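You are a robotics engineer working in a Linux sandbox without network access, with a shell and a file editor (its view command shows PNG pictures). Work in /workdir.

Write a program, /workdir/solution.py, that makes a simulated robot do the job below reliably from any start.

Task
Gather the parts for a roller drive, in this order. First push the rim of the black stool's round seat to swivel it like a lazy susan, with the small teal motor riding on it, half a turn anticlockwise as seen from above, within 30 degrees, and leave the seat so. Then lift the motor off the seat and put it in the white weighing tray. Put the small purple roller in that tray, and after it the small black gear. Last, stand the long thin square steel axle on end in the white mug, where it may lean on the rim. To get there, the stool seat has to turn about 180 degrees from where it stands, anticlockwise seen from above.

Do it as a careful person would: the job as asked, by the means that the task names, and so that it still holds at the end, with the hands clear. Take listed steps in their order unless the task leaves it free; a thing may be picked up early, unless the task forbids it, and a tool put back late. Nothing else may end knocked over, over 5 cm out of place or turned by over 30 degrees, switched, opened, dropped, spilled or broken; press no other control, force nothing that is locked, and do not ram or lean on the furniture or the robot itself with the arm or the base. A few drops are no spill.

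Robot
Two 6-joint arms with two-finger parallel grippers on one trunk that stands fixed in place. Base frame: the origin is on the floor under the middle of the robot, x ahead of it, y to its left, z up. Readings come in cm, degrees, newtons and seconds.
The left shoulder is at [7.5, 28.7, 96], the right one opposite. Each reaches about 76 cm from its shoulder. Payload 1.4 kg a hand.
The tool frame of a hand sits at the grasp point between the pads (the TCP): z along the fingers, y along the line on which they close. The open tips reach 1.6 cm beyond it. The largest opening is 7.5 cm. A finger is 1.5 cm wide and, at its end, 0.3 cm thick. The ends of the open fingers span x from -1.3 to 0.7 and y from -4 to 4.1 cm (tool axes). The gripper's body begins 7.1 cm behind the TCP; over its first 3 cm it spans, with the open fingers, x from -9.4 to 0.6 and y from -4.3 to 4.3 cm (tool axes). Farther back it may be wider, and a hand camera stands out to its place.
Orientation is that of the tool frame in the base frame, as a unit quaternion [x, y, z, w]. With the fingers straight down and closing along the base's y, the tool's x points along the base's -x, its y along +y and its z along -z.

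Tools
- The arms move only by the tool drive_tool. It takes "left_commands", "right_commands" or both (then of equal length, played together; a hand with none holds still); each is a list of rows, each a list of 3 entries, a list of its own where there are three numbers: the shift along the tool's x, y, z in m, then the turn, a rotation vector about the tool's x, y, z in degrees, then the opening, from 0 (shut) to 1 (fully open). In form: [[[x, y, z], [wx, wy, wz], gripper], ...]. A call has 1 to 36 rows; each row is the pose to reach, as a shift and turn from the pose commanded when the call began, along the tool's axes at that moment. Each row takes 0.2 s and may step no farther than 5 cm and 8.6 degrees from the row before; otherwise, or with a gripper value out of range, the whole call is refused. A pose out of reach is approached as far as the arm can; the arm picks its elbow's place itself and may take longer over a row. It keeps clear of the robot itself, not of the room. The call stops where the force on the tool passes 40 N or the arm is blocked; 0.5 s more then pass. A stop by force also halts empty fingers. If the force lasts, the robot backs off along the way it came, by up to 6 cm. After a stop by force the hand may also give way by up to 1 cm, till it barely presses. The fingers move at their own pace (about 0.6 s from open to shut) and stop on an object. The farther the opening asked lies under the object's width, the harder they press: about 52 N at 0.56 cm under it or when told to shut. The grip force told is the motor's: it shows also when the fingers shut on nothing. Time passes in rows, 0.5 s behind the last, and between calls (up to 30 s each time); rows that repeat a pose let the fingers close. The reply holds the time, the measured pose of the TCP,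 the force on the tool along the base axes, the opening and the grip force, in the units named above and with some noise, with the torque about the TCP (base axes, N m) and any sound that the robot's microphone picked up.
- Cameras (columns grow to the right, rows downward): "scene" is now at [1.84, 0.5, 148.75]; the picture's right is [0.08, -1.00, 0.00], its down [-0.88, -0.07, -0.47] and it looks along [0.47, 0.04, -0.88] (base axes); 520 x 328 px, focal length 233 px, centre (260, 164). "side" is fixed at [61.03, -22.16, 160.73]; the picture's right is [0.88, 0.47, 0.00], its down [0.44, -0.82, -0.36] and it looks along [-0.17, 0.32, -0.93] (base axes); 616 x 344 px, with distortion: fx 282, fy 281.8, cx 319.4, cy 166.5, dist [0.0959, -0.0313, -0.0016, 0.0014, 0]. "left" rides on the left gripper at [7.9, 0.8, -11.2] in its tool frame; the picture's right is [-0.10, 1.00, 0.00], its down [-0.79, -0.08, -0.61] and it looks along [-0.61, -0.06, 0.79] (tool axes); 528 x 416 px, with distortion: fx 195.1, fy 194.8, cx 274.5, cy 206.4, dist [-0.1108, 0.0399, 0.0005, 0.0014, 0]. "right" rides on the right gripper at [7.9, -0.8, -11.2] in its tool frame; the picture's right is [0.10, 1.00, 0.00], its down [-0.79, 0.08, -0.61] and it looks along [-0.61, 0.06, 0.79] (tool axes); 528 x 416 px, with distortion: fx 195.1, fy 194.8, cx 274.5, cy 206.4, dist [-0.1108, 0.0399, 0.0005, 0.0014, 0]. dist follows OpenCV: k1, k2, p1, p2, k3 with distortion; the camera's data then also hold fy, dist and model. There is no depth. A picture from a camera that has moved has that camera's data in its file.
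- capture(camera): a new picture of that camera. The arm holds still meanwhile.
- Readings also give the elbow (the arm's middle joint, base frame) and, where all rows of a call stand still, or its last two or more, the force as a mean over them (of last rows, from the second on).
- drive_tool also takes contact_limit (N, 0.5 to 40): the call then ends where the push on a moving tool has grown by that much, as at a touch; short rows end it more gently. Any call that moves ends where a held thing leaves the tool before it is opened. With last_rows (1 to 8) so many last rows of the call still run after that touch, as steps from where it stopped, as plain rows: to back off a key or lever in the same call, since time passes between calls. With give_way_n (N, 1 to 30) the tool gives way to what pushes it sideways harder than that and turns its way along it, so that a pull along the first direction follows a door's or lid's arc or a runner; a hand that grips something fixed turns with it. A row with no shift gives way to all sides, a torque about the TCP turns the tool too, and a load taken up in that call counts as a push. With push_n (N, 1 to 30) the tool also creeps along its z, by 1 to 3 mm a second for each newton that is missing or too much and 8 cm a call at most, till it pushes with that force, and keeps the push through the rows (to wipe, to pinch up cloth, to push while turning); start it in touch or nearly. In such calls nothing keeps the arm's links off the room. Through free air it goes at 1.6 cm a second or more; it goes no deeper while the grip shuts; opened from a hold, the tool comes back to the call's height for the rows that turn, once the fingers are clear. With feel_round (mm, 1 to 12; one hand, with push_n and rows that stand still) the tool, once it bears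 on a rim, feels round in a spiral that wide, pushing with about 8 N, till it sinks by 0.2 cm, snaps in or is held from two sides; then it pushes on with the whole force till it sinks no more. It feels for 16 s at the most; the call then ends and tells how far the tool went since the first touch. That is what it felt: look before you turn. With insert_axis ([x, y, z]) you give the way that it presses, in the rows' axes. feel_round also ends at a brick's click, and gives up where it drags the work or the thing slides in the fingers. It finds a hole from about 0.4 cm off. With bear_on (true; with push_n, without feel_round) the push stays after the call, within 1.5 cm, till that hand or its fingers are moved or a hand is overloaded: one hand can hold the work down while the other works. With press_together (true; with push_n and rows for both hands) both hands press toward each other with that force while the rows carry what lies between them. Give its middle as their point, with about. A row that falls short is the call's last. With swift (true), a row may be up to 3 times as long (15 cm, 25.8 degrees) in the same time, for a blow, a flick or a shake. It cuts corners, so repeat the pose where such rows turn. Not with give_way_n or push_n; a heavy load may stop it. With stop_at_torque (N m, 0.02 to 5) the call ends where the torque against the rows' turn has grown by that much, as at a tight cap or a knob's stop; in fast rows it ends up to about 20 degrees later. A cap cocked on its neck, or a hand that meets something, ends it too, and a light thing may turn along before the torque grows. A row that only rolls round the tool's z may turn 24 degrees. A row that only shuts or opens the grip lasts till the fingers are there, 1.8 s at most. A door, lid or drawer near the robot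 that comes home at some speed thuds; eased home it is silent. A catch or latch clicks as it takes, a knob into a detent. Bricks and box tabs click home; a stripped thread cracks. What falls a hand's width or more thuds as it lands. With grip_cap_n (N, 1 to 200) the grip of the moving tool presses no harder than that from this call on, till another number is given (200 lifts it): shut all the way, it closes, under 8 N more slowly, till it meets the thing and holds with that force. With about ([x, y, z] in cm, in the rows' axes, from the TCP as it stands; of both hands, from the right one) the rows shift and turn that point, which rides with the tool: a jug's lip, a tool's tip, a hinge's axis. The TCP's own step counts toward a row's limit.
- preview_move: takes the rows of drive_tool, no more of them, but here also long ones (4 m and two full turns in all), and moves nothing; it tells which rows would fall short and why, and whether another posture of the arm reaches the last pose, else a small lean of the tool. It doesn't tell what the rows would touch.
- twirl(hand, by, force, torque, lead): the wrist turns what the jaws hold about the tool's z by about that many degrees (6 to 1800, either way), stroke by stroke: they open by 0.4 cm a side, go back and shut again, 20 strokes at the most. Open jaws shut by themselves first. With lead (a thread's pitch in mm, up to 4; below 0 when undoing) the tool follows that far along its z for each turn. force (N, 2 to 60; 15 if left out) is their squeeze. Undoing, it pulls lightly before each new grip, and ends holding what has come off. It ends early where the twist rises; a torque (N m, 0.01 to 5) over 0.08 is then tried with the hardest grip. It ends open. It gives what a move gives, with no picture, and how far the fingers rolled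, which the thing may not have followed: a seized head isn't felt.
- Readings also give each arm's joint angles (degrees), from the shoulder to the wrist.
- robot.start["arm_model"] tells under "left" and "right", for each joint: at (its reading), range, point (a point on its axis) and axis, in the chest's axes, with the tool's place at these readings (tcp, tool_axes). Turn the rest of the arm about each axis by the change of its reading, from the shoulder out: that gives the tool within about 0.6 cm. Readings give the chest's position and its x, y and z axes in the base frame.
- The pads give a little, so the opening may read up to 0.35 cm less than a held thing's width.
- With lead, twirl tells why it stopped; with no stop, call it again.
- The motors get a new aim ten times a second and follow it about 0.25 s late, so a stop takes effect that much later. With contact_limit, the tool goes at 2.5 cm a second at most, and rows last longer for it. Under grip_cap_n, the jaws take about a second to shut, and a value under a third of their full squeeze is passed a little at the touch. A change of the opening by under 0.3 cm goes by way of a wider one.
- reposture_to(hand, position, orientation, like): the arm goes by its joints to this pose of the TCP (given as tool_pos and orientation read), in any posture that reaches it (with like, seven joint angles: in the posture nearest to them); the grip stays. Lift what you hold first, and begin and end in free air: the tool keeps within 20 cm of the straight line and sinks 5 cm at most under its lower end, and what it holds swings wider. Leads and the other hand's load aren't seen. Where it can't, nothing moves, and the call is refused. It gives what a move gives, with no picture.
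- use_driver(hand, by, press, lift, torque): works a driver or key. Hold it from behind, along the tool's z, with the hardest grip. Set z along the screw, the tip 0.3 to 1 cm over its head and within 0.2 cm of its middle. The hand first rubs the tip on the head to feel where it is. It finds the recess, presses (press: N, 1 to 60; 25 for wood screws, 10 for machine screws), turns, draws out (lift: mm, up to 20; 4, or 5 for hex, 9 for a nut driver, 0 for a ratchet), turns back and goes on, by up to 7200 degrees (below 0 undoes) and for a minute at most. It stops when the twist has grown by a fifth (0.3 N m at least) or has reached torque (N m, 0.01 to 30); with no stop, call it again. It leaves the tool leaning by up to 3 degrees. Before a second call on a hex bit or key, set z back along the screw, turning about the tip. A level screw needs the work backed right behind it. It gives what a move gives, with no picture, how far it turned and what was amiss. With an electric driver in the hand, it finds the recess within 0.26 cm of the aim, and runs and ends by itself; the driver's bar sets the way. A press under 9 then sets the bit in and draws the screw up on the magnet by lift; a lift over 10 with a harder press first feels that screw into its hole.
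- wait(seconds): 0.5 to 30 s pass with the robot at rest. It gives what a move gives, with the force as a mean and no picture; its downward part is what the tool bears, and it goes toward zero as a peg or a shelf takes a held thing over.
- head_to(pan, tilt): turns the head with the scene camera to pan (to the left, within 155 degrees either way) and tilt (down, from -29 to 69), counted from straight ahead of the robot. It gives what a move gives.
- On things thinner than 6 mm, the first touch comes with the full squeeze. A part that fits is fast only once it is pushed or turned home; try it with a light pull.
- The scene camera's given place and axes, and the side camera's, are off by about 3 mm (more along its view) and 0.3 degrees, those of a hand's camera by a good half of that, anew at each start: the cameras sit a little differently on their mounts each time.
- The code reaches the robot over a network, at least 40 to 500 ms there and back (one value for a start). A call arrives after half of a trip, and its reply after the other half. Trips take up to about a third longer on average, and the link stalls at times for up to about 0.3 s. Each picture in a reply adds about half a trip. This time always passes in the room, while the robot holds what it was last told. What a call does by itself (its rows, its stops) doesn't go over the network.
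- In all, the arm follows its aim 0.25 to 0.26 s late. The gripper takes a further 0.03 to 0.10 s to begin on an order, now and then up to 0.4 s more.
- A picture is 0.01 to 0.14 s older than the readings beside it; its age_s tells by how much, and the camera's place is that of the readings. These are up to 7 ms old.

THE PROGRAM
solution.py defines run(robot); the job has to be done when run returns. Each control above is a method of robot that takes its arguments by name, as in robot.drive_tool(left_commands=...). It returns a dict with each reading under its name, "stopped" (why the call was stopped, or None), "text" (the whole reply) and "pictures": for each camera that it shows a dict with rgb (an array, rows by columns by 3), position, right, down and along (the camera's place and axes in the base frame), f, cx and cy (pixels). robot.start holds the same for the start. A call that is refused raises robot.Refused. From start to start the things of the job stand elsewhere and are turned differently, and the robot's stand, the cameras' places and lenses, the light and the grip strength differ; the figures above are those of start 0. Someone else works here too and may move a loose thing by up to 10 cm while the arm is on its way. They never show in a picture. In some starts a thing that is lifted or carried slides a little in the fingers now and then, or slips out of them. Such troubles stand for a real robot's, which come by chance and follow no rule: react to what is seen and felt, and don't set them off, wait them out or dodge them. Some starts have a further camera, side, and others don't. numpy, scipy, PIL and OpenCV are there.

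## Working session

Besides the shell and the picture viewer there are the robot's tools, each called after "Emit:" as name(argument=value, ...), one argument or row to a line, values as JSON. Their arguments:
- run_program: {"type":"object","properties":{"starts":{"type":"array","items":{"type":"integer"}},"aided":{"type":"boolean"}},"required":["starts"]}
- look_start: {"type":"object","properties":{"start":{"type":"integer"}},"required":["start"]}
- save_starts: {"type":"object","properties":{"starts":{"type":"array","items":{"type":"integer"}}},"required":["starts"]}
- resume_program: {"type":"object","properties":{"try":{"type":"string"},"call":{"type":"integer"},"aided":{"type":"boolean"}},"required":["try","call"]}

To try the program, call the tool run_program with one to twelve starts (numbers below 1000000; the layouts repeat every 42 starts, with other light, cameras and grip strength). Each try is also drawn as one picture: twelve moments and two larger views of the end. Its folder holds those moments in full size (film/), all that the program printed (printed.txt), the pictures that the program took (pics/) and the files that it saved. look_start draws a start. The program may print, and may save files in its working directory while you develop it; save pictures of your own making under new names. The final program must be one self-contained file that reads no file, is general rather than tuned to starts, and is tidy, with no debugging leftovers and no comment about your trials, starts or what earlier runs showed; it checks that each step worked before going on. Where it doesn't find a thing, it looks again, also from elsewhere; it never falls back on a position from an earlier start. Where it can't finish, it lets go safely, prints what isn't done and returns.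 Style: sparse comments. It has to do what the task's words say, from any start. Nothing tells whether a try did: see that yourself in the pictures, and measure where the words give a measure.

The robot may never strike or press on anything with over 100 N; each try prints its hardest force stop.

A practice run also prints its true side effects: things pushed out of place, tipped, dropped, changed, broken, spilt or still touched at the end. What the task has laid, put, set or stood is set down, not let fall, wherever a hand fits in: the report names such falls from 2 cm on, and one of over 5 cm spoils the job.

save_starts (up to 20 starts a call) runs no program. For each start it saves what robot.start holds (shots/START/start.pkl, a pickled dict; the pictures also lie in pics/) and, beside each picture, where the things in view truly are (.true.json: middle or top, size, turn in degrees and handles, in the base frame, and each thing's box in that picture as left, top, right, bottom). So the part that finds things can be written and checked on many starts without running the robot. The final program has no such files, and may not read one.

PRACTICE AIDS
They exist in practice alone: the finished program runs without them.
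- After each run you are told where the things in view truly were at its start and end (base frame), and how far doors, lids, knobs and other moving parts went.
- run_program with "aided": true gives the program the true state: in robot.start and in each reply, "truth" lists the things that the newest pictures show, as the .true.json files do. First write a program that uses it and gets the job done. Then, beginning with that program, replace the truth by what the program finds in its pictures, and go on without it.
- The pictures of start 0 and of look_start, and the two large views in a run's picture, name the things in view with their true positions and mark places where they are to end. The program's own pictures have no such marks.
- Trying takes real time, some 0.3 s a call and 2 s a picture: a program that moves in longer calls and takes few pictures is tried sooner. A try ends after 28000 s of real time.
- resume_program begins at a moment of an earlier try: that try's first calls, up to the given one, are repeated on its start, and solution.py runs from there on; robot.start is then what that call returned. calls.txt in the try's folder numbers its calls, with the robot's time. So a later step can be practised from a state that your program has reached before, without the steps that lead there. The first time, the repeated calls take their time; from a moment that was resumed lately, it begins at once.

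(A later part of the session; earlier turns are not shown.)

```bash
cd /workdir && cat src/f_eyes.py src/b_world.py
```

```text
CLOSE_MATCH = {"motor": 0.5, "roller": 0.68, "gear": 0.7, "axle": 0.55, "tray": 0.38, "mug": 0.45}


class Eyes(Room):
    """Finds things from the head, and from close by measures how far a hand is off its readings."""

    def __init__(self, robot):
        super().__init__(robot)
        self.close_match, self.false_axles = dict(CLOSE_MATCH), []

    def snap(self, camera):
        view = View(self.robot.capture(camera=camera)["pictures"][camera])
        if camera in self.arms:
            arm = self.arms[camera]
            view = view.but(pos=arm.pos + arm.skew @ (view.pos - arm.read_pose()[0]), axes=arm.skew @ view.axes)
        else:
            view = view.without(grid([5, 16.2], np.linspace(-41.5, 41.5, 9), 89.3).reshape(-1, 3))
        for hand, arm in self.arms.items():
            arm.mask(view, 0.2 if hand == camera else 1.0)
        return view

    def turn_head(self, pan):
        self.readings.update(self.robot.head_to(pan=float(pan), tilt=52))

    def survey(self):
        for hand in SIDE:
            self.park(hand)
        for pan in (self.readings["head pan, tilt"][0], 0, -45, 45):
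            self.turn_head(pan)
            seat = spot_seat(self.snap("scene"))
            if seat is not None:
                self.turn_head(bearing(seat))
                view = self.snap("scene")
                seat = spot_seat(view)
            bench = seat is not None and spot_bench(view, seat)
            if bench:
                break
        else:
            raise Setback("the stool at the bench is not in sight")
        self.seat, (self.bench_yaw, self.edge) = seat, bench
        self.clutter = Clutter(view, self.on_bench(np.array([2, -90, 0])), self.bench_yaw)
        for aside in (14, -14, 0):
            if all([name in self.things or self.spot(view, name) for name in SPOTTERS]):
                break
            self.turn_head(bearing(seat) + aside)
            view = self.snap("scene")
        for name in ("tray", "mug", "motor"):
            if name not in self.things:
                self.find(name)
        return True

    def on_bench(self, local):
        """Points counted from the bench's edge before the seat."""
        axes = rot(2, self.bench_yaw)
        return (local + [self.edge, self.seat @ axes[:, 1], BENCH_Z]) @ axes.T

    def spot(self, view, name, everywhere=True):
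        """Looks for a thing near its last place and then on the rest of bench and seat, and notes where it is."""
        last, z = self.things.get(name), HEIGHT[name] / 2
        bench = self.on_bench(grid(np.arange(0.5, 44, 0.6), np.arange(-45, 45, 0.6), z).reshape(-1, 3))
        seat = disc(at_height(self.seat, SEAT_Z + z), SEAT_RADIUS - 0.5, 0.6)
        if name in PARTS and "tray" in self.things:
            bench = bench[(np.abs(self.things["tray"].local(bench)) > TRAY / 2 + 1).any(1)]
        for place in self.false_axles * (name == "axle"):
            view = view.without(place)
        regions = [seat, bench] if name == "motor" else [bench]
        nearby = [spots[norm(spots - last.pos) < (23 if name == "axle" else 12)] for spots in regions] if last else []
        for spots in nearby + regions * everywhere:
            spots = spots[view.shows(spots)] if len(spots) else spots
            thing = len(spots) and SPOTTERS[name](view, spots)
            if thing:
                break
        else:
            return False
        if last and name == "tray":
            thing.yaw = last.yaw + wrap(thing.yaw - last.yaw, 180)
            for part in filter(self.in_tray, PARTS):
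                self.things[part] = self.things[part].swung(last.pos, thing.yaw - last.yaw, thing.pos - last.pos)
        self.things[name] = thing
        self.clutter.leave_out(view, thing)
        return True

    def outlooks(self, target):
        """Views of a place: from the head, from the head turned and with both arms away, and from the free hands."""
        for hand, arm in self.arms.items():
            if self.hides(hand, arm.joints, target, 7 if target[2] < BENCH_Z else 20):
                self.step_aside(hand, target)
        view = self.snap("scene")
        for name, thing in list(self.things.items()):
            if name != "motor" and (name == "tray" or not self.in_tray(name)) and view.shows(thing.corners()).all():
                self.spot(view, name, everywhere=False)
        yield view
        for hand in SIDE:
            self.step_aside(hand, target)
        for aside in (12, 0):
            self.turn_head(bearing(self.seat) + aside)
            yield self.snap("scene")
        for hand in sorted(SIDE, key=lambda h: norm(target - BASE[h])):
            if not self.arms[hand].held:
                self.step_aside(other(hand), target)
                self.face(hand, target, 35, -UP)
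                yield self.snap(hand)

    def find(self, name):
        target = self.things[name].pos if name in self.things else self.on_bench(np.array([15, 0, 0]))
        if not any(self.spot(view, name) for view in self.outlooks(target)):
            raise Unseen(f"the {name} is not in sight")
        return self.things[name]

    def register(self, hand, name, leeway=1.0):
        """Corrects the hand's readings by where its camera shows a thing. Gives the corrected view, if the thing is there."""
        arm, thing, view = self.arms[hand], self.things[name], self.snap(hand)
        score, shift, skew = match_close(view, OUTLINES[name], thing.pos, rot(2, thing.yaw), arm.pos,
                                         leeway * np.array([1.6, 1.6, 0.35 if name == "axle" else 1.0]), 4 * leeway * (name in OBLONGS))
        print(f"  close {name} {hand} {score:.2f} shift {shift} skew {rotvec(skew).round(1)}")  # DEBUG
        if score < self.close_match[name] or norm(shift) > 5 * leeway:
            return None
        view = view.but(pos=arm.pos + shift + skew @ (view.pos - arm.pos), axes=skew @ view.axes)
        arm.shift, arm.skew = arm.shift + shift, skew @ arm.skew
        return view

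    def look_close(self, hand, name, leeway=1.0):
        view, expected = self.register(hand, name, leeway), self.things[name]
        if view is None:
            self.back_off()
            if norm(self.find(name).pos - expected.pos) < 1.5:
                if name == "axle":
                    self.false_axles.append(expected.corners(0.5))
                else:
                    self.close_match[name] = max(0.85 * self.close_match[name], 0.72 * CLOSE_MATCH[name])
            raise Setback(f"the {name} did not show where it was expected")
        return view

    def look_into_tray(self, name):
        """Whether a part lies in the tray; notes where it and the earlier ones lie."""
        tray = self.things["tray"]
        for hand in sorted(SIDE, key=lambda h: norm(tray.pos - BASE[h]) + 0.3 * norm(tray.pos - self.arms[h].pos)):
            self.park(other(hand))
            self.face(hand, tray.pos, 24, -UP)
            view, seen = self.look_close(hand, "tray"), {}
            for part in PARTS[:PARTS.index(name) + 1]:
                thing = spot_in_tray(view, tray, part, seen.values())
                if thing:
                    seen[part] = thing
            self.things.update(seen)
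            if name in seen:
                return True
        return False

    def look_at_offer(self, hand):
        """Where this hand, going by its camera, has to take the axle that the other one holds out."""
        giver, view = self.arms[other(hand)], self.snap(hand)
        middle, axes = giver.pos + giver.axes @ giver.held_at, giver.axes @ giver.held_axes
        point = middle + axes[:, 0] * (AXLE_LENGTH / 2 - STUB)
        score, shift, skew = match_close(view, OUTLINES["held axle"], middle, axes, point, np.full(3, 1.6), 0)
        print(f"  offer {score:.2f} {-shift @ self.arms[hand].axes}")  # DEBUG
        if score < 0.42:
            raise Setback("the axle does not show between the hands")
        return view.pos + unit(point - skew.T @ shift - view.pos) * norm(point - view.pos)

    def look_at_foot(self, hand, before):
        """For each of two cameras that shows the hanging axle: the way across its sight, and how far the free end is off that way."""
        arm, mug = self.arms[hand], self.things["mug"]
        views = self.look_close(other(hand), "mug", 0.4), self.snap("scene")
        if self.spot(views[1], "mug", everywhere=False) and norm(self.things["mug"].pos - mug.pos) > 1.2:
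            raise Setback("the mug has moved")
        self.things["mug"] = mug
        middle, down = arm.pos + arm.axes @ arm.held_at, arm.axes @ arm.held_axes[:, 0]
        expected = middle + AXLE_LENGTH / 2 * down
        scores, foot = match_hanging([view.news(old) for view, old in zip(views, before)], expected, expected - (AXLE_LENGTH - STUB) * down)
        print("  foot", np.array(scores), foot - mug.pos, foot - expected)  # DEBUG
        ways = [unit(np.cross(foot - view.pos, UP)) for view, score in zip(views, scores) if score > 0.25]
        return [(way, way @ (foot - expected)) for way in ways]

    def sees_standing(self, watcher, before):
        views = self.register(watcher, "mug", 0.4) or self.snap(watcher), self.snap("scene")
        near, far = (standing_score(view.news(old), self.things["mug"]) for view, old in zip(views, before))
        print(f"  standing {near:.2f} {far:.2f}")  # DEBUG
        return near > 0.27 or far > 0.42


# The arm as spheres (x, y, z, radius) in the frames of its links. Fingers count y from their pad.
FINGER = np.array([(x, y, z, radius) for front, back, y, z, radius in [
    (0.45, -1.0, 0.15, 1.4, 0.2), (0.4, -1.25, 0.2, 0.7, 0.28), (0.3, -1.5, 0.3, 0, 0.35), (0.2, -1.8, 0.4, -0.7, 0.45),
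    (0.1, -2.2, 0.5, -1.6, 0.57), (-0.1, -2.9, 0.7, -2.8, 0.8), (-0.3, -4.2, 0.9, -4.4, 1.0), (-0.6, -4.4, 1.3, -6.5, 1.4)]
    for x in (front, back)] + [(-8.0, 1.3, -6.8, 1.3)])
PALM = np.array([(x, y, -8.6, 1.8) for x in (-1.0, -4.4, -7.8) for y in (-3, 0, 3)]
                + [(-4.4, 0, -11.5, 3.4), (-4.4, 0, -16.5, 3.6), (-8.0, 0, -10.5, 2.0),
                   (1.0, 0, -12.4, 1.0), (3.5, 0, -12.4, 1.0), (6.0, 0, -12.4, 1.2),
                   (8.5, 0.8, -12.0, 1.35), (8.5, -0.8, -12.0, 1.35)])
ARM_LINKS = (np.array([(x, 0, 0, 3.8) for x in (10, 15, 20)] + [(26.4, 0, 0, 4.5)]),
             np.array([(1.4 + 23.8 * t, 0, 5.8 * (1 - t), 3.8) for t in (0, 0.17, 0.34, 0.5, 0.67, 0.84)]),
             np.array([(0, 0, 0, 4.6), (7.4, 0, 4.2, 3.7), (7.4, 0, 6.8, 3.7), (4.8, 0, 6.8, 3.2)]))
FINGERS = 2 * len(FINGER)
FULL_OPEN = 7.5

BENCH_Z, BENCH_THICK = 74.0, 3.0
SEAT_Z, SEAT_RADIUS = 49.5, 15.0
MOTOR = np.array([6.2, 3.9, 3.3])
TRAY, TRAY_WALL, TRAY_FLOOR = np.array([12.5, 9.5, 4.5]), 0.35, 0.3
MUG_FLOOR = 0.7
AXLE_LENGTH = 20.1
OBLONGS = {"motor": MOTOR, "tray": TRAY, "axle": [AXLE_LENGTH, 0.6, 0.6]}
RADIUS = {"roller": 1.25, "gear": 2.0, "mug": 3.9, "bottle": 3.3}
CLUTTER_HEIGHT = 5.0
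PARTS, TALL = ("motor", "roller", "gear"), ("mug", "bottle")
GRIP_WIDTH = {"motor": 3.9, "roller": 2.5, "gear": 3.95, "axle": 0.6}
HEIGHT = {"motor": 3.3, "roller": 2.0, "gear": 1.3, "axle": 0.6, "tray": 4.5, "mug": 9.5, "bottle": 21.6}
BODY = {"motor": np.c_[np.transpose(combos([-2.7, -1.35, 0, 1.35, 2.7], [-1.55, 0, 1.55], [-1.25, 1.25])), [0.4] * 30],
        "roller": np.c_[0.3 * heading(np.arange(0.0, 360, 90)), [1.0] * 4],
        "gear": np.c_[1.4 * heading(np.arange(0.0, 360, 36)), [0.65] * 10],
        "axle": np.c_[np.outer(np.linspace(-9.7, 9.7, 15), [1, 0, 0]), [0.35] * 15]}


def arm_spheres(hand, q, width, load=None, tool=None):
    """Centres and radii of the spheres: fingers first, the load (given in the tool frame) last."""
    frames = links(hand, q)
    tool = tool or frames[3]
    finger = FINGER + [0, width / 2, 0, 0]
    parts = [(np.vstack([finger, finger * [1, -1, 1, 1], PALM]), tool)] + list(zip(ARM_LINKS, frames))
    if load is not None:
        parts.append((load, tool))
    centres = [o[..., None, :] + s[:, :3] @ np.swapaxes(axes, -1, -2) for s, (o, axes) in parts]
    return np.concatenate(centres, -2), np.concatenate([s[:, 3] for s, _ in parts])


# Solids are functions that give the signed distance of points.
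def outside(*excess):
    return np.sqrt(sum(np.maximum(e, 0) ** 2 for e in excess)) + np.minimum(np.maximum.reduce(excess), 0)


def box(centre, size, yaw=0.0):
    def distance(p):
        d = np.abs((p - centre) @ rot(2, yaw)) - np.asarray(size) / 2
        return outside(d[..., 0], d[..., 1], d[..., 2])
    return distance


def cylinder(centre, radius, low, high):
    def distance(p):
        radial = np.hypot(p[..., 0] - centre[0], p[..., 1] - centre[1])
        return outside(radial - radius, np.abs(p[..., 2] - (low + high) / 2) - (high - low) / 2)
    return distance


def balls(centres, radii):
    def distance(p):
        square = (p ** 2).sum(-1)[..., None] - 2 * p @ centres.T + (centres ** 2).sum(-1)
        return (np.sqrt(np.maximum(square, 0)) - radii).min(-1)
    return distance


class Thing:
    """A thing's middle and turn."""

    def __init__(self, name, pos, yaw=0.0):
        self.name, self.pos, self.yaw = name, np.array(pos, float), float(yaw)

    def place(self, local):
        return self.pos + np.asarray(local) @ rot(2, self.yaw).T

    def local(self, p):
        return (p - self.pos) @ rot(2, self.yaw)

    def swung(self, pivot, angle, shift=0.0):
        return Thing(self.name, pivot + rot(2, angle) @ (self.pos - pivot) + shift, self.yaw + angle)

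    def corners(self, spare=0.0):
        if self.name in OBLONGS:
            flat = np.transpose(combos([-1, 1], [-1, 1], [0])) * (np.array(OBLONGS[self.name]) / 2 + spare)
        else:
            flat = heading(np.arange(0.0, 360, 30)) * (RADIUS[self.name] + spare)
        return self.place(np.vstack([flat + k * (HEIGHT[self.name] / 2 + spare) * UP for k in (-1, 1)]))

    def distance(self, p):
        half = HEIGHT[self.name] / 2
        if self.name == "tray":
            x, y, z = np.moveaxis(np.abs(self.local(p)) - TRAY / 2, -1, 0)
            return outside(np.abs(outside(x, y) + TRAY_WALL / 2) - TRAY_WALL / 2, z)
        if self.name in OBLONGS:
            return box(self.pos, OBLONGS[self.name], self.yaw)(p)
        d = cylinder(self.pos, RADIUS[self.name], self.pos[2] - half, self.pos[2] + half)(p)
        if self.name == "mug":
            d = np.minimum(d, box(self.place([5.7, 0, 0.5]), [4, 2, 7], self.yaw)(p))
        return d


TRUNK = [box([3.0, 0, 86.8], [25.2, 82, 5]), cylinder([0, 0], 6.0, 0, 160)]


def gaps(solids, centres, radii):
    return np.minimum.reduce([solid(centres) for solid in solids]) - radii


def plan_path(start, goal, clearance, margin=2.5):
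    """Joint waypoints that keep the margin, or near the two ends as much of it as these have."""
    weight = np.array([0.9, 0.9, 0.7, 0.45, 0.35, 0.25])
    ends = np.array([start, goal], float)
    at_ends = clearance(ends) - 0.3

    def length(a, b):
        return norm((a - b) * weight)

    def free(a, b):
        q = np.linspace(a, b, int(length(a, b) / 1.2) + 2)
        need = np.minimum((at_ends + 0.1 * length(q[:, None], ends)).min(1), margin)
        return bool((clearance(q) >= need).all())

    if free(*ends):
        return list(ends)
    rng = np.random.default_rng(0)
    trees = [[[ends[0]]], [[ends[1]]]]
    for step in range(3000):
        mine, other = trees[step % 2], trees[1 - step % 2]
        around = ends[0] + rng.random() * (ends[1] - ends[0])
        aim = np.clip(around + rng.normal(0, rng.choice([15, 40]), 6), JOINT_LOW + 4, JOINT_HIGH - 4)
        aim[2] = max(aim[2], SURE_ELBOW)
        branch = mine[np.argmin(length(np.array([b[-1] for b in mine]), aim))]
        aim = branch[-1] + (aim - branch[-1]) * min(1, rng.choice([8, 25]) / max(length(branch[-1], aim), 1e-6))
        if not free(branch[-1], aim):
            continue
        mine.append(branch + [aim])
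        facing = other[np.argmin(length(np.array([b[-1] for b in other]), aim))]
        if free(aim, facing[-1]):
            path = (mine[-1] + facing[::-1])[::-1 if step % 2 else 1]
            break
    else:
        return None
    for _ in range(60):
        i, j = sorted(rng.choice(len(path) - 1, 2, replace=False))
        a, b = (path[k] + rng.random() * (path[k + 1] - path[k]) for k in (i, j))
        if free(a, b):
            path = path[:i + 1] + [a, b] + path[j + 1:]
    return path


def search(cost, low, high, count=700, rounds=8, like=None, leeway=0):
    """Arguments between low and high, and within the leeway of earlier ones, with the least cost; and that cost."""
    rng = np.random.default_rng(0)
    low, high = np.array(low, float), np.array(high, float)
    if like is not None:
        low, high, count = np.maximum(low, like - leeway), np.minimum(high, like + leeway), count // 2
    x = rng.uniform(low, high, (6 * count, len(low)))
    for k in range(rounds):
        costs = cost(*x.T)
        elite = x[np.argsort(costs)[:count // 20]]
        spread = (high - low) * 0.1 * 0.05 ** (k / (rounds - 1))
        x = elite[rng.integers(len(elite), size=count)] + rng.normal(size=(count, len(low))) * spread
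        x = np.vstack([elite, np.clip(x, low, high)])
    return elite[0], float(costs.min())
```

```bash
cd /workdir && cat src/x_spy.py mv.py st.py lv.py ed.py; ls runs | tail -15; cat runs/019_start96/out.txt | head -120
```

```text
import pickle,time,traceback,sys
NAMES={'motor':'spare motor','roller':'roller','gear':'small spur gear','axle':'square axle','tray':'weighing tray','mug':'mug','bottle':'water bottle'}
class Spy:
    def __init__(s,robot): s.r=robot; s.start=robot.start; s.Refused=robot.Refused; s.T={}; s.log=[]; s.moves=[]; s.last={}; s.job=None; s.take(robot.start); s.n=0
    def take(s,r):
        for t in r.get('truth') or []: s.T[t['name']]=t
        s.last.update({k:v for k,v in r.items() if k not in('pictures','truth','text','arm_model')})
    def __getattr__(s,n):
        def f(**k):
            r=getattr(s.r,n)(**k); s.take(r); s.n+=1; j=s.job
            fr=sys._getframe(1); tag=[]
            while fr and fr.f_code.co_name!='persist' and len(tag)<9: tag.append(fr.f_code.co_name+(':'+fr.f_locals['name'] if isinstance(fr.f_locals.get('name'),str) else '')); fr=fr.f_back
            if r.get('stopped'): print('  STOP',s.n,r['stopped'],tag)
            txt=r.get('text') or ''
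            for ln in txt.splitlines():
                if 'sound' in ln.lower() or 'thud' in ln.lower(): print('  SOUND',s.n,ln)
            arms={h:dict(shift=a.shift.copy(),skew=a.skew.copy(),held=a.held,held_at=a.held_at,held_axes=a.held_axes,aim=a.aim) for h,a in j.arms.items()}
            if n=='capture': s.log.append(dict(n=s.n,tag=' '.join(tag[1:4]),cam=k['camera'],pic=r['pictures'][k['camera']],T=dict(s.T),fresh=[t['name'] for t in r.get('truth') or []],r=dict(s.last),arms=arms,things={m:(t.pos.copy(),t.yaw) for m,t in j.things.items()},room=(j.seat,j.bench_yaw,j.edge)))
            else: s.moves.append(dict(n=s.n,tag=tag,r=dict(s.last),arms=arms,k=k))
            return r
        return f
class Dev(Job):
    was={}
    def true(s,n):
        t=s.robot.T.get(NAMES[n])
        if not t: return None
        p=np.array(t['centre']); yaw=t.get('yaw',0)+90*(n=='motor')
        return Thing(n,p-1.9*heading(yaw)*(n=='mug'),yaw)
    def snap(s,c):
        v=super().snap(c)
        for n in NAMES:
            t=s.true(n)
            if t and NAMES[n] in s.robot.log[-1]['fresh']:
                o=s.was.get(n)
                if o and n in s.things and not s.unchecked_turn and (norm(t.pos-o.pos)>0.6 or abs(wrap(t.yaw-o.yaw))>5): print('  MOVED',n,t.pos-o.pos,wrap(t.yaw-o.yaw),'call',s.robot.n)
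                s.was[n]=t if n in s.things else None
        return v
    def spot(s,view,n,everywhere=True):
        ok=super().spot(view,n,everywhere); t=s.true(n)
        if not ok: print('  NOT SPOTTED',n,everywhere,'pic',len(s.robot.log)-1)
        elif t:
            e=s.things[n].pos-t.pos; y=wrap(s.things[n].yaw-t.yaw,180 if n in('tray','axle') else 360)*(n in('motor','tray','axle','mug'))
            if everywhere or norm(e)>1.8: print(f"  spot {n} {s.things[n].pos} err {e} {y:.0f} pic {len(s.robot.log)-1} call {s.robot.n}",'BAD'*int(norm(e)>2.2))
        elif everywhere: print(f"  spot {n} {s.things[n].pos} {s.things[n].yaw:.0f} pic {len(s.robot.log)-1} call {s.robot.n}")
        return ok
    def look_into_tray(s,n):
        ok=super().look_into_tray(n)
        for m in PARTS[:PARTS.index(n)+1]:
            if s.true(m) and m in s.things: print('  tray has',m,'err',s.things[m].pos-s.things['tray'].pos-s.true(m).pos+s.true('tray').pos,'true local',s.true('tray').local(s.true(m).pos),'tilt',s.robot.T[NAMES[m]]['tilt'])
        return ok
    def note(s,h,tag):
        a=s.arms[h]; n=tag.split()[-1]; n=n if n in NAMES else 'axle'
        if not s.robot.T: return print(' ',tag,'w',a.width,'call',s.robot.n)
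        s.snap(h); t=s.robot.T[NAMES[n]]; s.robot.log[-1]['tag']=tag
        print(' ',tag,'w',a.width,'obj',t['centre'],'tilt',t['tilt'],'in read tool',(t['centre']-a.read_pose()[0])@a.read_pose()[1],'held_at',a.held_at if a.held else None,'call',s.robot.n,'pic',len(s.robot.log)-1)
def run(robot):
    np.set_printoptions(precision=2,suppress=True,linewidth=200)
    spy=Spy(robot); t=time.process_time(); spy.job=Dev(spy)
    with open('out.txt','w') as f, contextlib.redirect_stdout(f):
        try: spy.job.work()
        except Exception: traceback.print_exc(file=f)
        print('cpu',round(time.process_time()-t),'calls',spy.n,'pics',len(spy.log))
    pickle.dump(spy.log,open('log.pkl','wb')); pickle.dump(spy.moves,open('moves.pkl','wb'))
    print(''.join(l for l in open('out.txt') if l.startswith(('Setback','Not done','Done','The ','Traceback'))))
from an1 import *
run,h,a,b=sys.argv[1],sys.argv[2],int(sys.argv[3]),int(sys.argv[4])
for m in pickle.load(open(f'runs/{run}/moves.pkl','rb')):
    if a<=m['n']<=b:
        A=bel(m,h); k=m['k'].get(h+'_commands'); goal=A.aim[0]+A.aim[1]@k[-1][0]*100+A.shift if k else None
        print(m['n'],[t for t in m['tag'] if t not in('drive','run_through','line')][:3],'pos',A.pos,'cmd',goal,'F',m['r'][h+'_contact_force'],'w',A.width,'q',A.joints.round())
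import pickle,glob,time,sys,os,io,contextlib
exec(''.join(open('/workdir/src/'+f).read() for f in('a_geom.py','b_world.py','c_view.py','c_look.py','c_spot.py','d_arm.py','e_room.py','f_eyes.py','g_job.py')))
from lv import LL
from mont import mont
np.set_printoptions(precision=2,suppress=True,linewidth=200)
NAMES={'motor':'spare motor','roller':'roller','gear':'small spur gear','axle':'square axle','tray':'weighing tray','mug':'mug','seat':'stool seat','bottle':'water bottle'}
def true(l,n):
    t=l['T'][NAMES[n]]; p=np.array(t['centre']); yaw=t.get('yaw',0)+90*(n=='motor')
    return Thing(n,p-1.9*heading(yaw)*(n=='mug'),yaw)
class R:
    Refused=KeyError
    def __init__(s,l): s.start=l['r']; s.l=l
    def capture(s,camera): return {'pictures':{camera:s.l['pic']}}
def job_at(l):
    j=Job(R(l)); j.seat,j.bench_yaw,j.edge=l['room']; j.things={n:Thing(n,*v) for n,v in l['things'].items()}
    for h in SIDE: vars(j.arms[h]).update(l['arms'][h])
    return j
import pickle,sys,cv2,numpy as np
from mont import mont
def LL(run): return pickle.load(open(f'runs/{run}/log.pkl','rb'))
if __name__=='__main__':
    L=LL(sys.argv[1]); cols=int(sys.argv[2]); sc=float(sys.argv[3]); idx=[int(a) for a in sys.argv[4:]]
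    mont([L[i]['pic']['rgb'][:,:,::-1].copy() for i in idx],'v/m.png',cols,sc,[f"{i} {L[i]['cam']} {L[i]['tag']}" for i in idx])
class F:
    def __init__(s,p): s.p='/workdir/src/'+p; s.s=open(s.p).read()
    def __enter__(s): return s
    def __exit__(s,t,*a):
        if t is None: open(s.p,'w').write(s.s)
    def rep(s,a,b):
        assert a in s.s,a; s.s=s.s.replace(a,b)
    def cut(s,a,b,new):
        i=s.s.index(a); j=s.s.index(b,i) if b else len(s.s); s.s=s.s[:i]+new+s.s[j:]
018_start80
018_start83
018_start96
019_start109
019_start110
019_start118
019_start123
019_start148
019_start153
019_start83
019_start86
019_start92
019_start96
019_start97
019_start98
  spot tray [77.95  6.98 76.25] err [ 0.05 -0.52  0.05] -0 pic 1 call 6 
  spot mug [58.22 16.79 78.75] err [ 0.15 -0.29  0.05] 42 pic 1 call 6 
  spot motor [53.22  2.41 51.15] err [ 0.02 -0.09  0.05] 0 pic 1 call 6 
  spot axle [ 71.51 -25.25  74.3 ] err [-0.59 -0.25  0.  ] -0 pic 1 call 6 
  spot bottle [62.36 29.58 84.8 ] 0 pic 1 call 6
  spot roller [ 59.26 -14.06  75.  ] err [ 0.16 -0.26  0.  ] -0 pic 1 call 6 
  spot gear [59.97 -6.83 74.65] err [-0.03 -0.23  0.05] 0 pic 1 call 6 
  right tw 0 185.0..250.0 touch 16.2 end 16.4 z 47.3 droop [0. 0. 0.] F [-7.1, -0.4, 7.2] [-7.7, -1.6, 6.7]
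  spot motor [46.21  1.98 51.15] err [ 0.11 -0.22  0.05] -1 pic 2 call 15 
stroke 52 extra -1 off 0.4 total 50
  left tw 0 112.5..162.5 touch 16.5 end 16.3 z 47.4 droop [-0.42 -0.13 -0.42] F [-5.2, 8.1, 11.1] [-6.7, 6.2, 11.8]
  spot motor [42.33 -2.32 51.15] err [ 0.03 -0.12  0.05] 1 pic 3 call 29 
stroke 43 extra 1 off 0.2 total 94
  left tw 0 112.5..162.5 touch 16.2 end 16.1 z 47.8 droop [-0.46 -0.04 -0.37] F [-6.6, 8.3, 14.5] [-7.3, 4.1, 12.1]
  spot motor [42.91 -9.36 51.15] err [-0.09 -0.16  0.05] -0 pic 4 call 41 
stroke 44 extra 5 off 0.5 total 143
  left tw 0 115.0..157.5 touch 16.4 end 16.3 z 47.4 droop [-0.49 -0.1  -0.33] F [-6.4, 7.5, 14.2] [-3.3, 4.5, 7.9]
  spot motor [ 46.2  -12.51  51.15] err [-0.1  -0.21  0.05] 0 pic 5 call 51 
stroke 36 extra -3 off 0.1 total 176
  spot motor [ 46.2  -12.51  51.15] err [-0.1  -0.21  0.05] 0 pic 6 call 52 
pick motor left cost 4.4 way [-164.74   33.93   20.89   -0.06] q [-43.  99.  47.   3. -25.  69.]
  close motor left 0.68 shift [-0.38  0.49  0.07] skew [-2.4  0.8  1. ]
  close motor left 0.68 shift [ 0.07  0.03 -0.02] skew [-0.2  0.4 -0.3]
  MOVED motor [ 0.7 -0.6  0.2] -1.0 call 63
  gripped motor w 3.85 obj [47.0, -12.9, 51.3] tilt 7 in read tool [ 0.82 -0.56  1.95] held_at None call 63 pic 9
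  lifted motor w 3.73 obj [45.1, -8.6, 53.7] tilt 8 in read tool [ 0.73 -0.67  2.38] held_at [ 0.68 -0.    2.1 ] call 66 pic 10
tray plan motor cost 26.5 [-1.54  1.51  1.8  16.93 -9.47 15.72  3.64  2.    3.31 -1.87] q [-18.  87.  30. -10. -11.  16.]
  face left [-18.98  46.92  30.66  27.87] 2.6
  close tray left 0.53 shift [-0.67 -0.67  0.18] skew [-1.7 -1.6  0.5]
tray plan motor cost 29.2 [-0.99  1.41  1.56 16.21 -4.54 20.69  3.98  2.61  3.34 -2.06] q [-19.  87.  30.  -8.  -5.  22.]
  MOVED mug [0.35 0.76 0.  ] 17.0 call 71
  close tray left 0.68 shift [-0.27 -0.11  0.28] skew [-0.3  0.7 -0.1]
tray plan motor cost 30.2 [-0.89  1.36  1.56 15.97 -4.03 20.83  4.07  2.53  3.48 -2.07] q [-19.  88.  29. -10.  -4.  23.]
set at [-0.11 -0.07  0.3 ]
  MOVED mug [ 1.49 -0.2   0.2 ] 6.0 call 87
  down motor w 3.73 obj [77.9, 5.8, 79.3] tilt 36 in read tool [ 0.36 -0.43  1.53] held_at [ 0.68 -0.    2.1 ] call 87 pic 13
  MOVED mug [-2.39  0.4  -0.1 ] 6.0 call 91
  released motor w 4.53 obj [78.7, 5.6, 75.9] tilt 0 in read tool [ 8.11 -3.2   7.55] held_at None call 91 pic 14
  face left [171.75 -38.29 -55.95  27.9 ] 2.2
  close tray left 0.80 shift [-0.63 -0.19  0.43] skew [-2.1 -1.2  0.8]
    in tray motor 0.6
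  tray has motor err [ 0.05 -0.09  0.  ] true local [-1.85  0.91 -0.3 ] tilt 0
  spot roller [ 59.29 -14.06  75.  ] err [ 0.19 -0.26  0.  ] -0 pic 16 call 96 
pick roller left cost 1.6 way [ 0.09 54.89  0.09  0.  ] q [-40.  76.  49.  -0.   0.  -0.]
  close roller left 0.90 shift [-0.13 -0.52  0.23] skew [-1.4 -0.4  0.3]
  close roller left 0.86 shift [-0.11  0.01  0.17] skew [ 0.  -1.1 -0.3]
    lower 0.2 at [ 0.04 -0.03  0.04] moved 0.88 droop [-0.03 -0.04 -0.58] F [-5.8, 5.3, 2.3]
    lower 1.0 at [ 0.28 -0.22 -0.02] moved 0.06 droop [-0.03 -0.04 -0.58] F [-8.2, 5.7, 4.8]
  gripped roller w 2.33 obj [59.3, -13.8, 75.0] tilt 0 in read tool [-0.24 -0.4   0.35] held_at None call 108 pic 19
  lifted roller w 2.33 obj [55.8, -10.9, 77.8] tilt 2 in read tool [-0.17 -0.4   0.42] held_at [ 0.1  -0.    0.59] call 111 pic 20
tray plan roller cost 16.7 [  3.15   2.05   3.13  30.89   6.63 -11.02   3.36  -1.66] q [-19.  83.  31.   7.   8. -12.]
  face left [-5.82 49.61 -8.78 26.93] 1.7
  close tray left 0.61 shift [-0.71 -0.78  0.79] skew [-2.2 -1.   0.4]
tray plan roller cost 17.1 [  3.23   2.08   3.16  27.7    7.34 -10.02   3.37  -1.85] q [-19.  84.  31.   4.   8.  -9.]
  close tray left 0.67 shift [-0.31  0.11 -0.02] skew [-0.4 -0.3 -0.9]
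tray plan roller cost 17.5 [ 3.22  1.96  3.23 25.69  7.49 -8.57  3.37 -1.84] q [-19.  85.  31.   2.  10.  -7.]
set at [ 0.03  0.05 -0.23]
  down roller w 2.3 obj [74.9, 8.2, 78.3] tilt 10 in read tool [-0.38 -0.23 -0.1 ] held_at [ 0.1  -0.    0.59] call 124 pic 23
  released roller w 3.1 obj [74.1, 8.7, 75.3] tilt 0 in read tool [ 5.45 -0.02  5.36] held_at None call 128 pic 24
  face left [ -9.34  39.09 123.65  26.99] 2.2
  close tray left 0.80 shift [-0.7  -0.38  0.37] skew [-2.  -1.5  1.1]
    in tray motor 0.65
    in tray roller 0.64
  tray has motor err [ 0.11 -0.03  0.  ] true local [-1.93  0.95 -0.3 ] tilt 0
  tray has roller err [ 0.32 -0.11 -0.05] true local [ 3.56  1.73 -0.9 ] tilt 0
  spot gear [59.97 -6.84 74.65] err [-0.03 -0.24  0.05] 0 pic 26 call 134 
pick gear left cost 0.5 way [-1.14 43.79  0.08  0.  ] q [-34.  72.  50.  14.  -1.   1.]
  close gear left 1.00 shift [-0.27 -0.41  0.27] skew [-1.4 -1.2 -0.4]
  close gear left 0.99 shift [0.04 0.02 0.03] skew [ 0.   0.2 -0.5]
    lower 0.2 at [-0.05 -0.02  0.24] moved 0.72 droop [-0.04 -0.1  -0.04] F [-7.3, 5.5, 2.2]
    lower 1.0 at [ 0.01 -0.05 -0.06] moved 0.30 droop [-0.04 -0.1  -0.04] F [-5.6, 3.9, 3.7]
    lower 1.8 at [ 0.2  -0.18 -0.12] moved 0.06 droop [-0.04 -0.1  -0.04] F [-8.0, 5.6, 5.3]
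  gripped gear w 3.85 obj [60.3, -6.3, 74.7] tilt 1 in read tool [ 0.02 -0.15  0.52] held_at None call 156 pic 29
  lifted gear w 3.85 obj [57.0, -4.2, 78.4] tilt 2 in read tool [ 0.1  -0.32  0.62] held_at [ 0.41 -0.    0.88] call 159 pic 30
tray plan gear cost 17.3 [  3.32  -1.93   2.94  26.75 -11.48  26.92] q [-14.  84.  31.   1. -13.  28.]
  face left [-20.49  46.66  40.22  26.96] 1.9
  close tray left 0.77 shift [-0.64 -0.46  0.33] skew [-2.3 -1.2  0.4]
tray plan gear cost 19.2 [  3.34  -1.9    3.08  22.69 -12.58  24.93] q [-13.  85.  31.  -1. -14.  28.]
  close tray left 0.72 shift [-0.48  0.05  0.32] skew [ 0.4  0.7 -0.2]
tray plan gear cost 20.5 [  3.36  -1.94   3.21  21.69 -11.37  26.18] q [-13.  87.  30.  -4. -13.  29.]
set at [ 0.06  0.02 -0.06]
  down gear w 3.85 obj [77.3, 11.1, 79.0] tilt 29 in read tool [-0.38 -0.15  0.1 ] held_at [ 0.41 -0.    0.88] call 175 pic 33
  released gear w 4.65 obj [77.6, 11.0, 74.9] tilt 0 in read tool [ 5.59 -2.35  6.54] held_at None call 179 pic 34
  face left [-11.43  37.97 121.25  27.12] 2.1
  close tray left 0.83 shift [-0.53  0.27  0.37] skew [-1.8 -1.3  1. ]
    in tray motor 0.74
    in tray roller 0.64
    in tray gear 0.95
  tray has motor err [ 0.1  -0.09  0.  ] true local [-1.85  0.91 -0.3 ] tilt 0
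  tray has roller err [ 0.42 -0.17 -0.05] true local [ 3.66  1.59 -0.9 ] tilt 0
  tray has gear err [0.07 0.04 0.  ] true local [ 2.52 -2.44 -1.3 ] tilt 0
  spot axle [ 71.53 -25.19  74.3 ] err [-0.57 -0.19  0.  ] 0 pic 36 call 182 
pick axle right cost 13.7 way [-44.75  31.98   0.16  -1.53] q [ 5. 69. 50. 28. -2.  4.]
  close axle right 0.69 shift [-0.07  0.07  0.39] skew [ 0.  -1.4 -0.5]
  close axle right 0.66 shift [-0.19 -0.01  0.04] skew [ 0.  -0.1 -1.5]
    lower 0.2 at [-0.17  0.03 -0.05] moved 0.86 droop [-0.13  0.2  -0.35] F [-6.4, -0.7, 1.4]
    lower 1.0 at [ 0.09  0.07 -0.55] moved 0.50 droop [-0.13  0.2  -0.35] F [-3.3, -0.5, 2.4]
    lower 1.8 at [ 0.07  0.02 -0.59] moved 0.04 droop [-0.13  0.2  -0.35] F [-1.5, -0.4, 4.8]
  gripped axle w 0.5 obj [72.1, -25.0, 74.3] tilt 0 in read tool [-4.71  0.1   3.47] held_at None call 204 pic 39
  lifted axle w 0.5 obj [68.9, -25.2, 84.0] tilt 3 in read tool [-4.55  0.11  3.68] held_at [-3.78  0.    4.25] call 207 pic 40
handover [ 62.  -6.  86.  74. -16.   4.   1.  16.] 0.8412529055215412
  offer axle w 7.5 obj [60.2, -10.7, 85.1] tilt 13 in read tool [4.88 0.8  6.58] held_at None call 211 pic 41
  offer 0.42 [-2.33 -2.17  0.65]
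Setback: the axle does not show between the hands
handover [ 62.  -7.  86.  73. -16.   5.   1.  17.] 0.8471738170019358
  offer axle w 7.5 obj [60.2, -11.3, 84.6] tilt 13 in read tool [5.01 0.93 6.66] held_at None call 218 pic 43
  offer 0.85 [-1.41  1.61  1.25]
  offer axle w 7.5 obj [60.2, -11.3, 84.6] tilt 13 in read tool [ 5.31 -1.37  5.31] held_at None call 221 pic 45
  offer 0.94 [-1.23  1.46  1.04]
  around axle w 7.5 obj [60.2, -11.4, 84.6] tilt 13 in read tool [ 5.32 -1.7   0.23] held_at None call 225 pic 47
  both hold w 0.53 obj [60.2, -11.4, 84.5] tilt 13 in read tool [ 5.4  -1.15  0.22] held_at None call 227 pic 48
  taken w 0.5 obj [60.1, -11.4, 84.1] tilt 14 in read tool [ 5.45 -1.07  0.18] held_at [5.32 0.   0.78] call 230 pic 49
standing 7.646336734332749e-06 [ -2.  32. 112. -31. -43.  16.] [-0.  0. -1.]
  face right [ 76.75  58.02 -63.98  29.97] 0.0
  close mug right 0.78 shift [-0.4   0.83  0.99] skew [ 0.3 -2.9 -0.3]
  close mug right 0.76 shift [-0.26  0.09 -0.06] skew [ 0.1 -0.1 -1. ]
  foot [0.8  0.79] [ 0.01 -0.31 10.22] [-0.16 -0.29  0.2 ]
  close mug right 0.76 shift [-0.08  0.04  0.02] skew [ 0.  -0.1 -0.3]
  foot [0.78 0.76] [-0.11 -0.46 10.78] [-0.51 -0.64  0.77]
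  error [-0.32 -0.45  0.  ] [1.   1.28 2.82]
```

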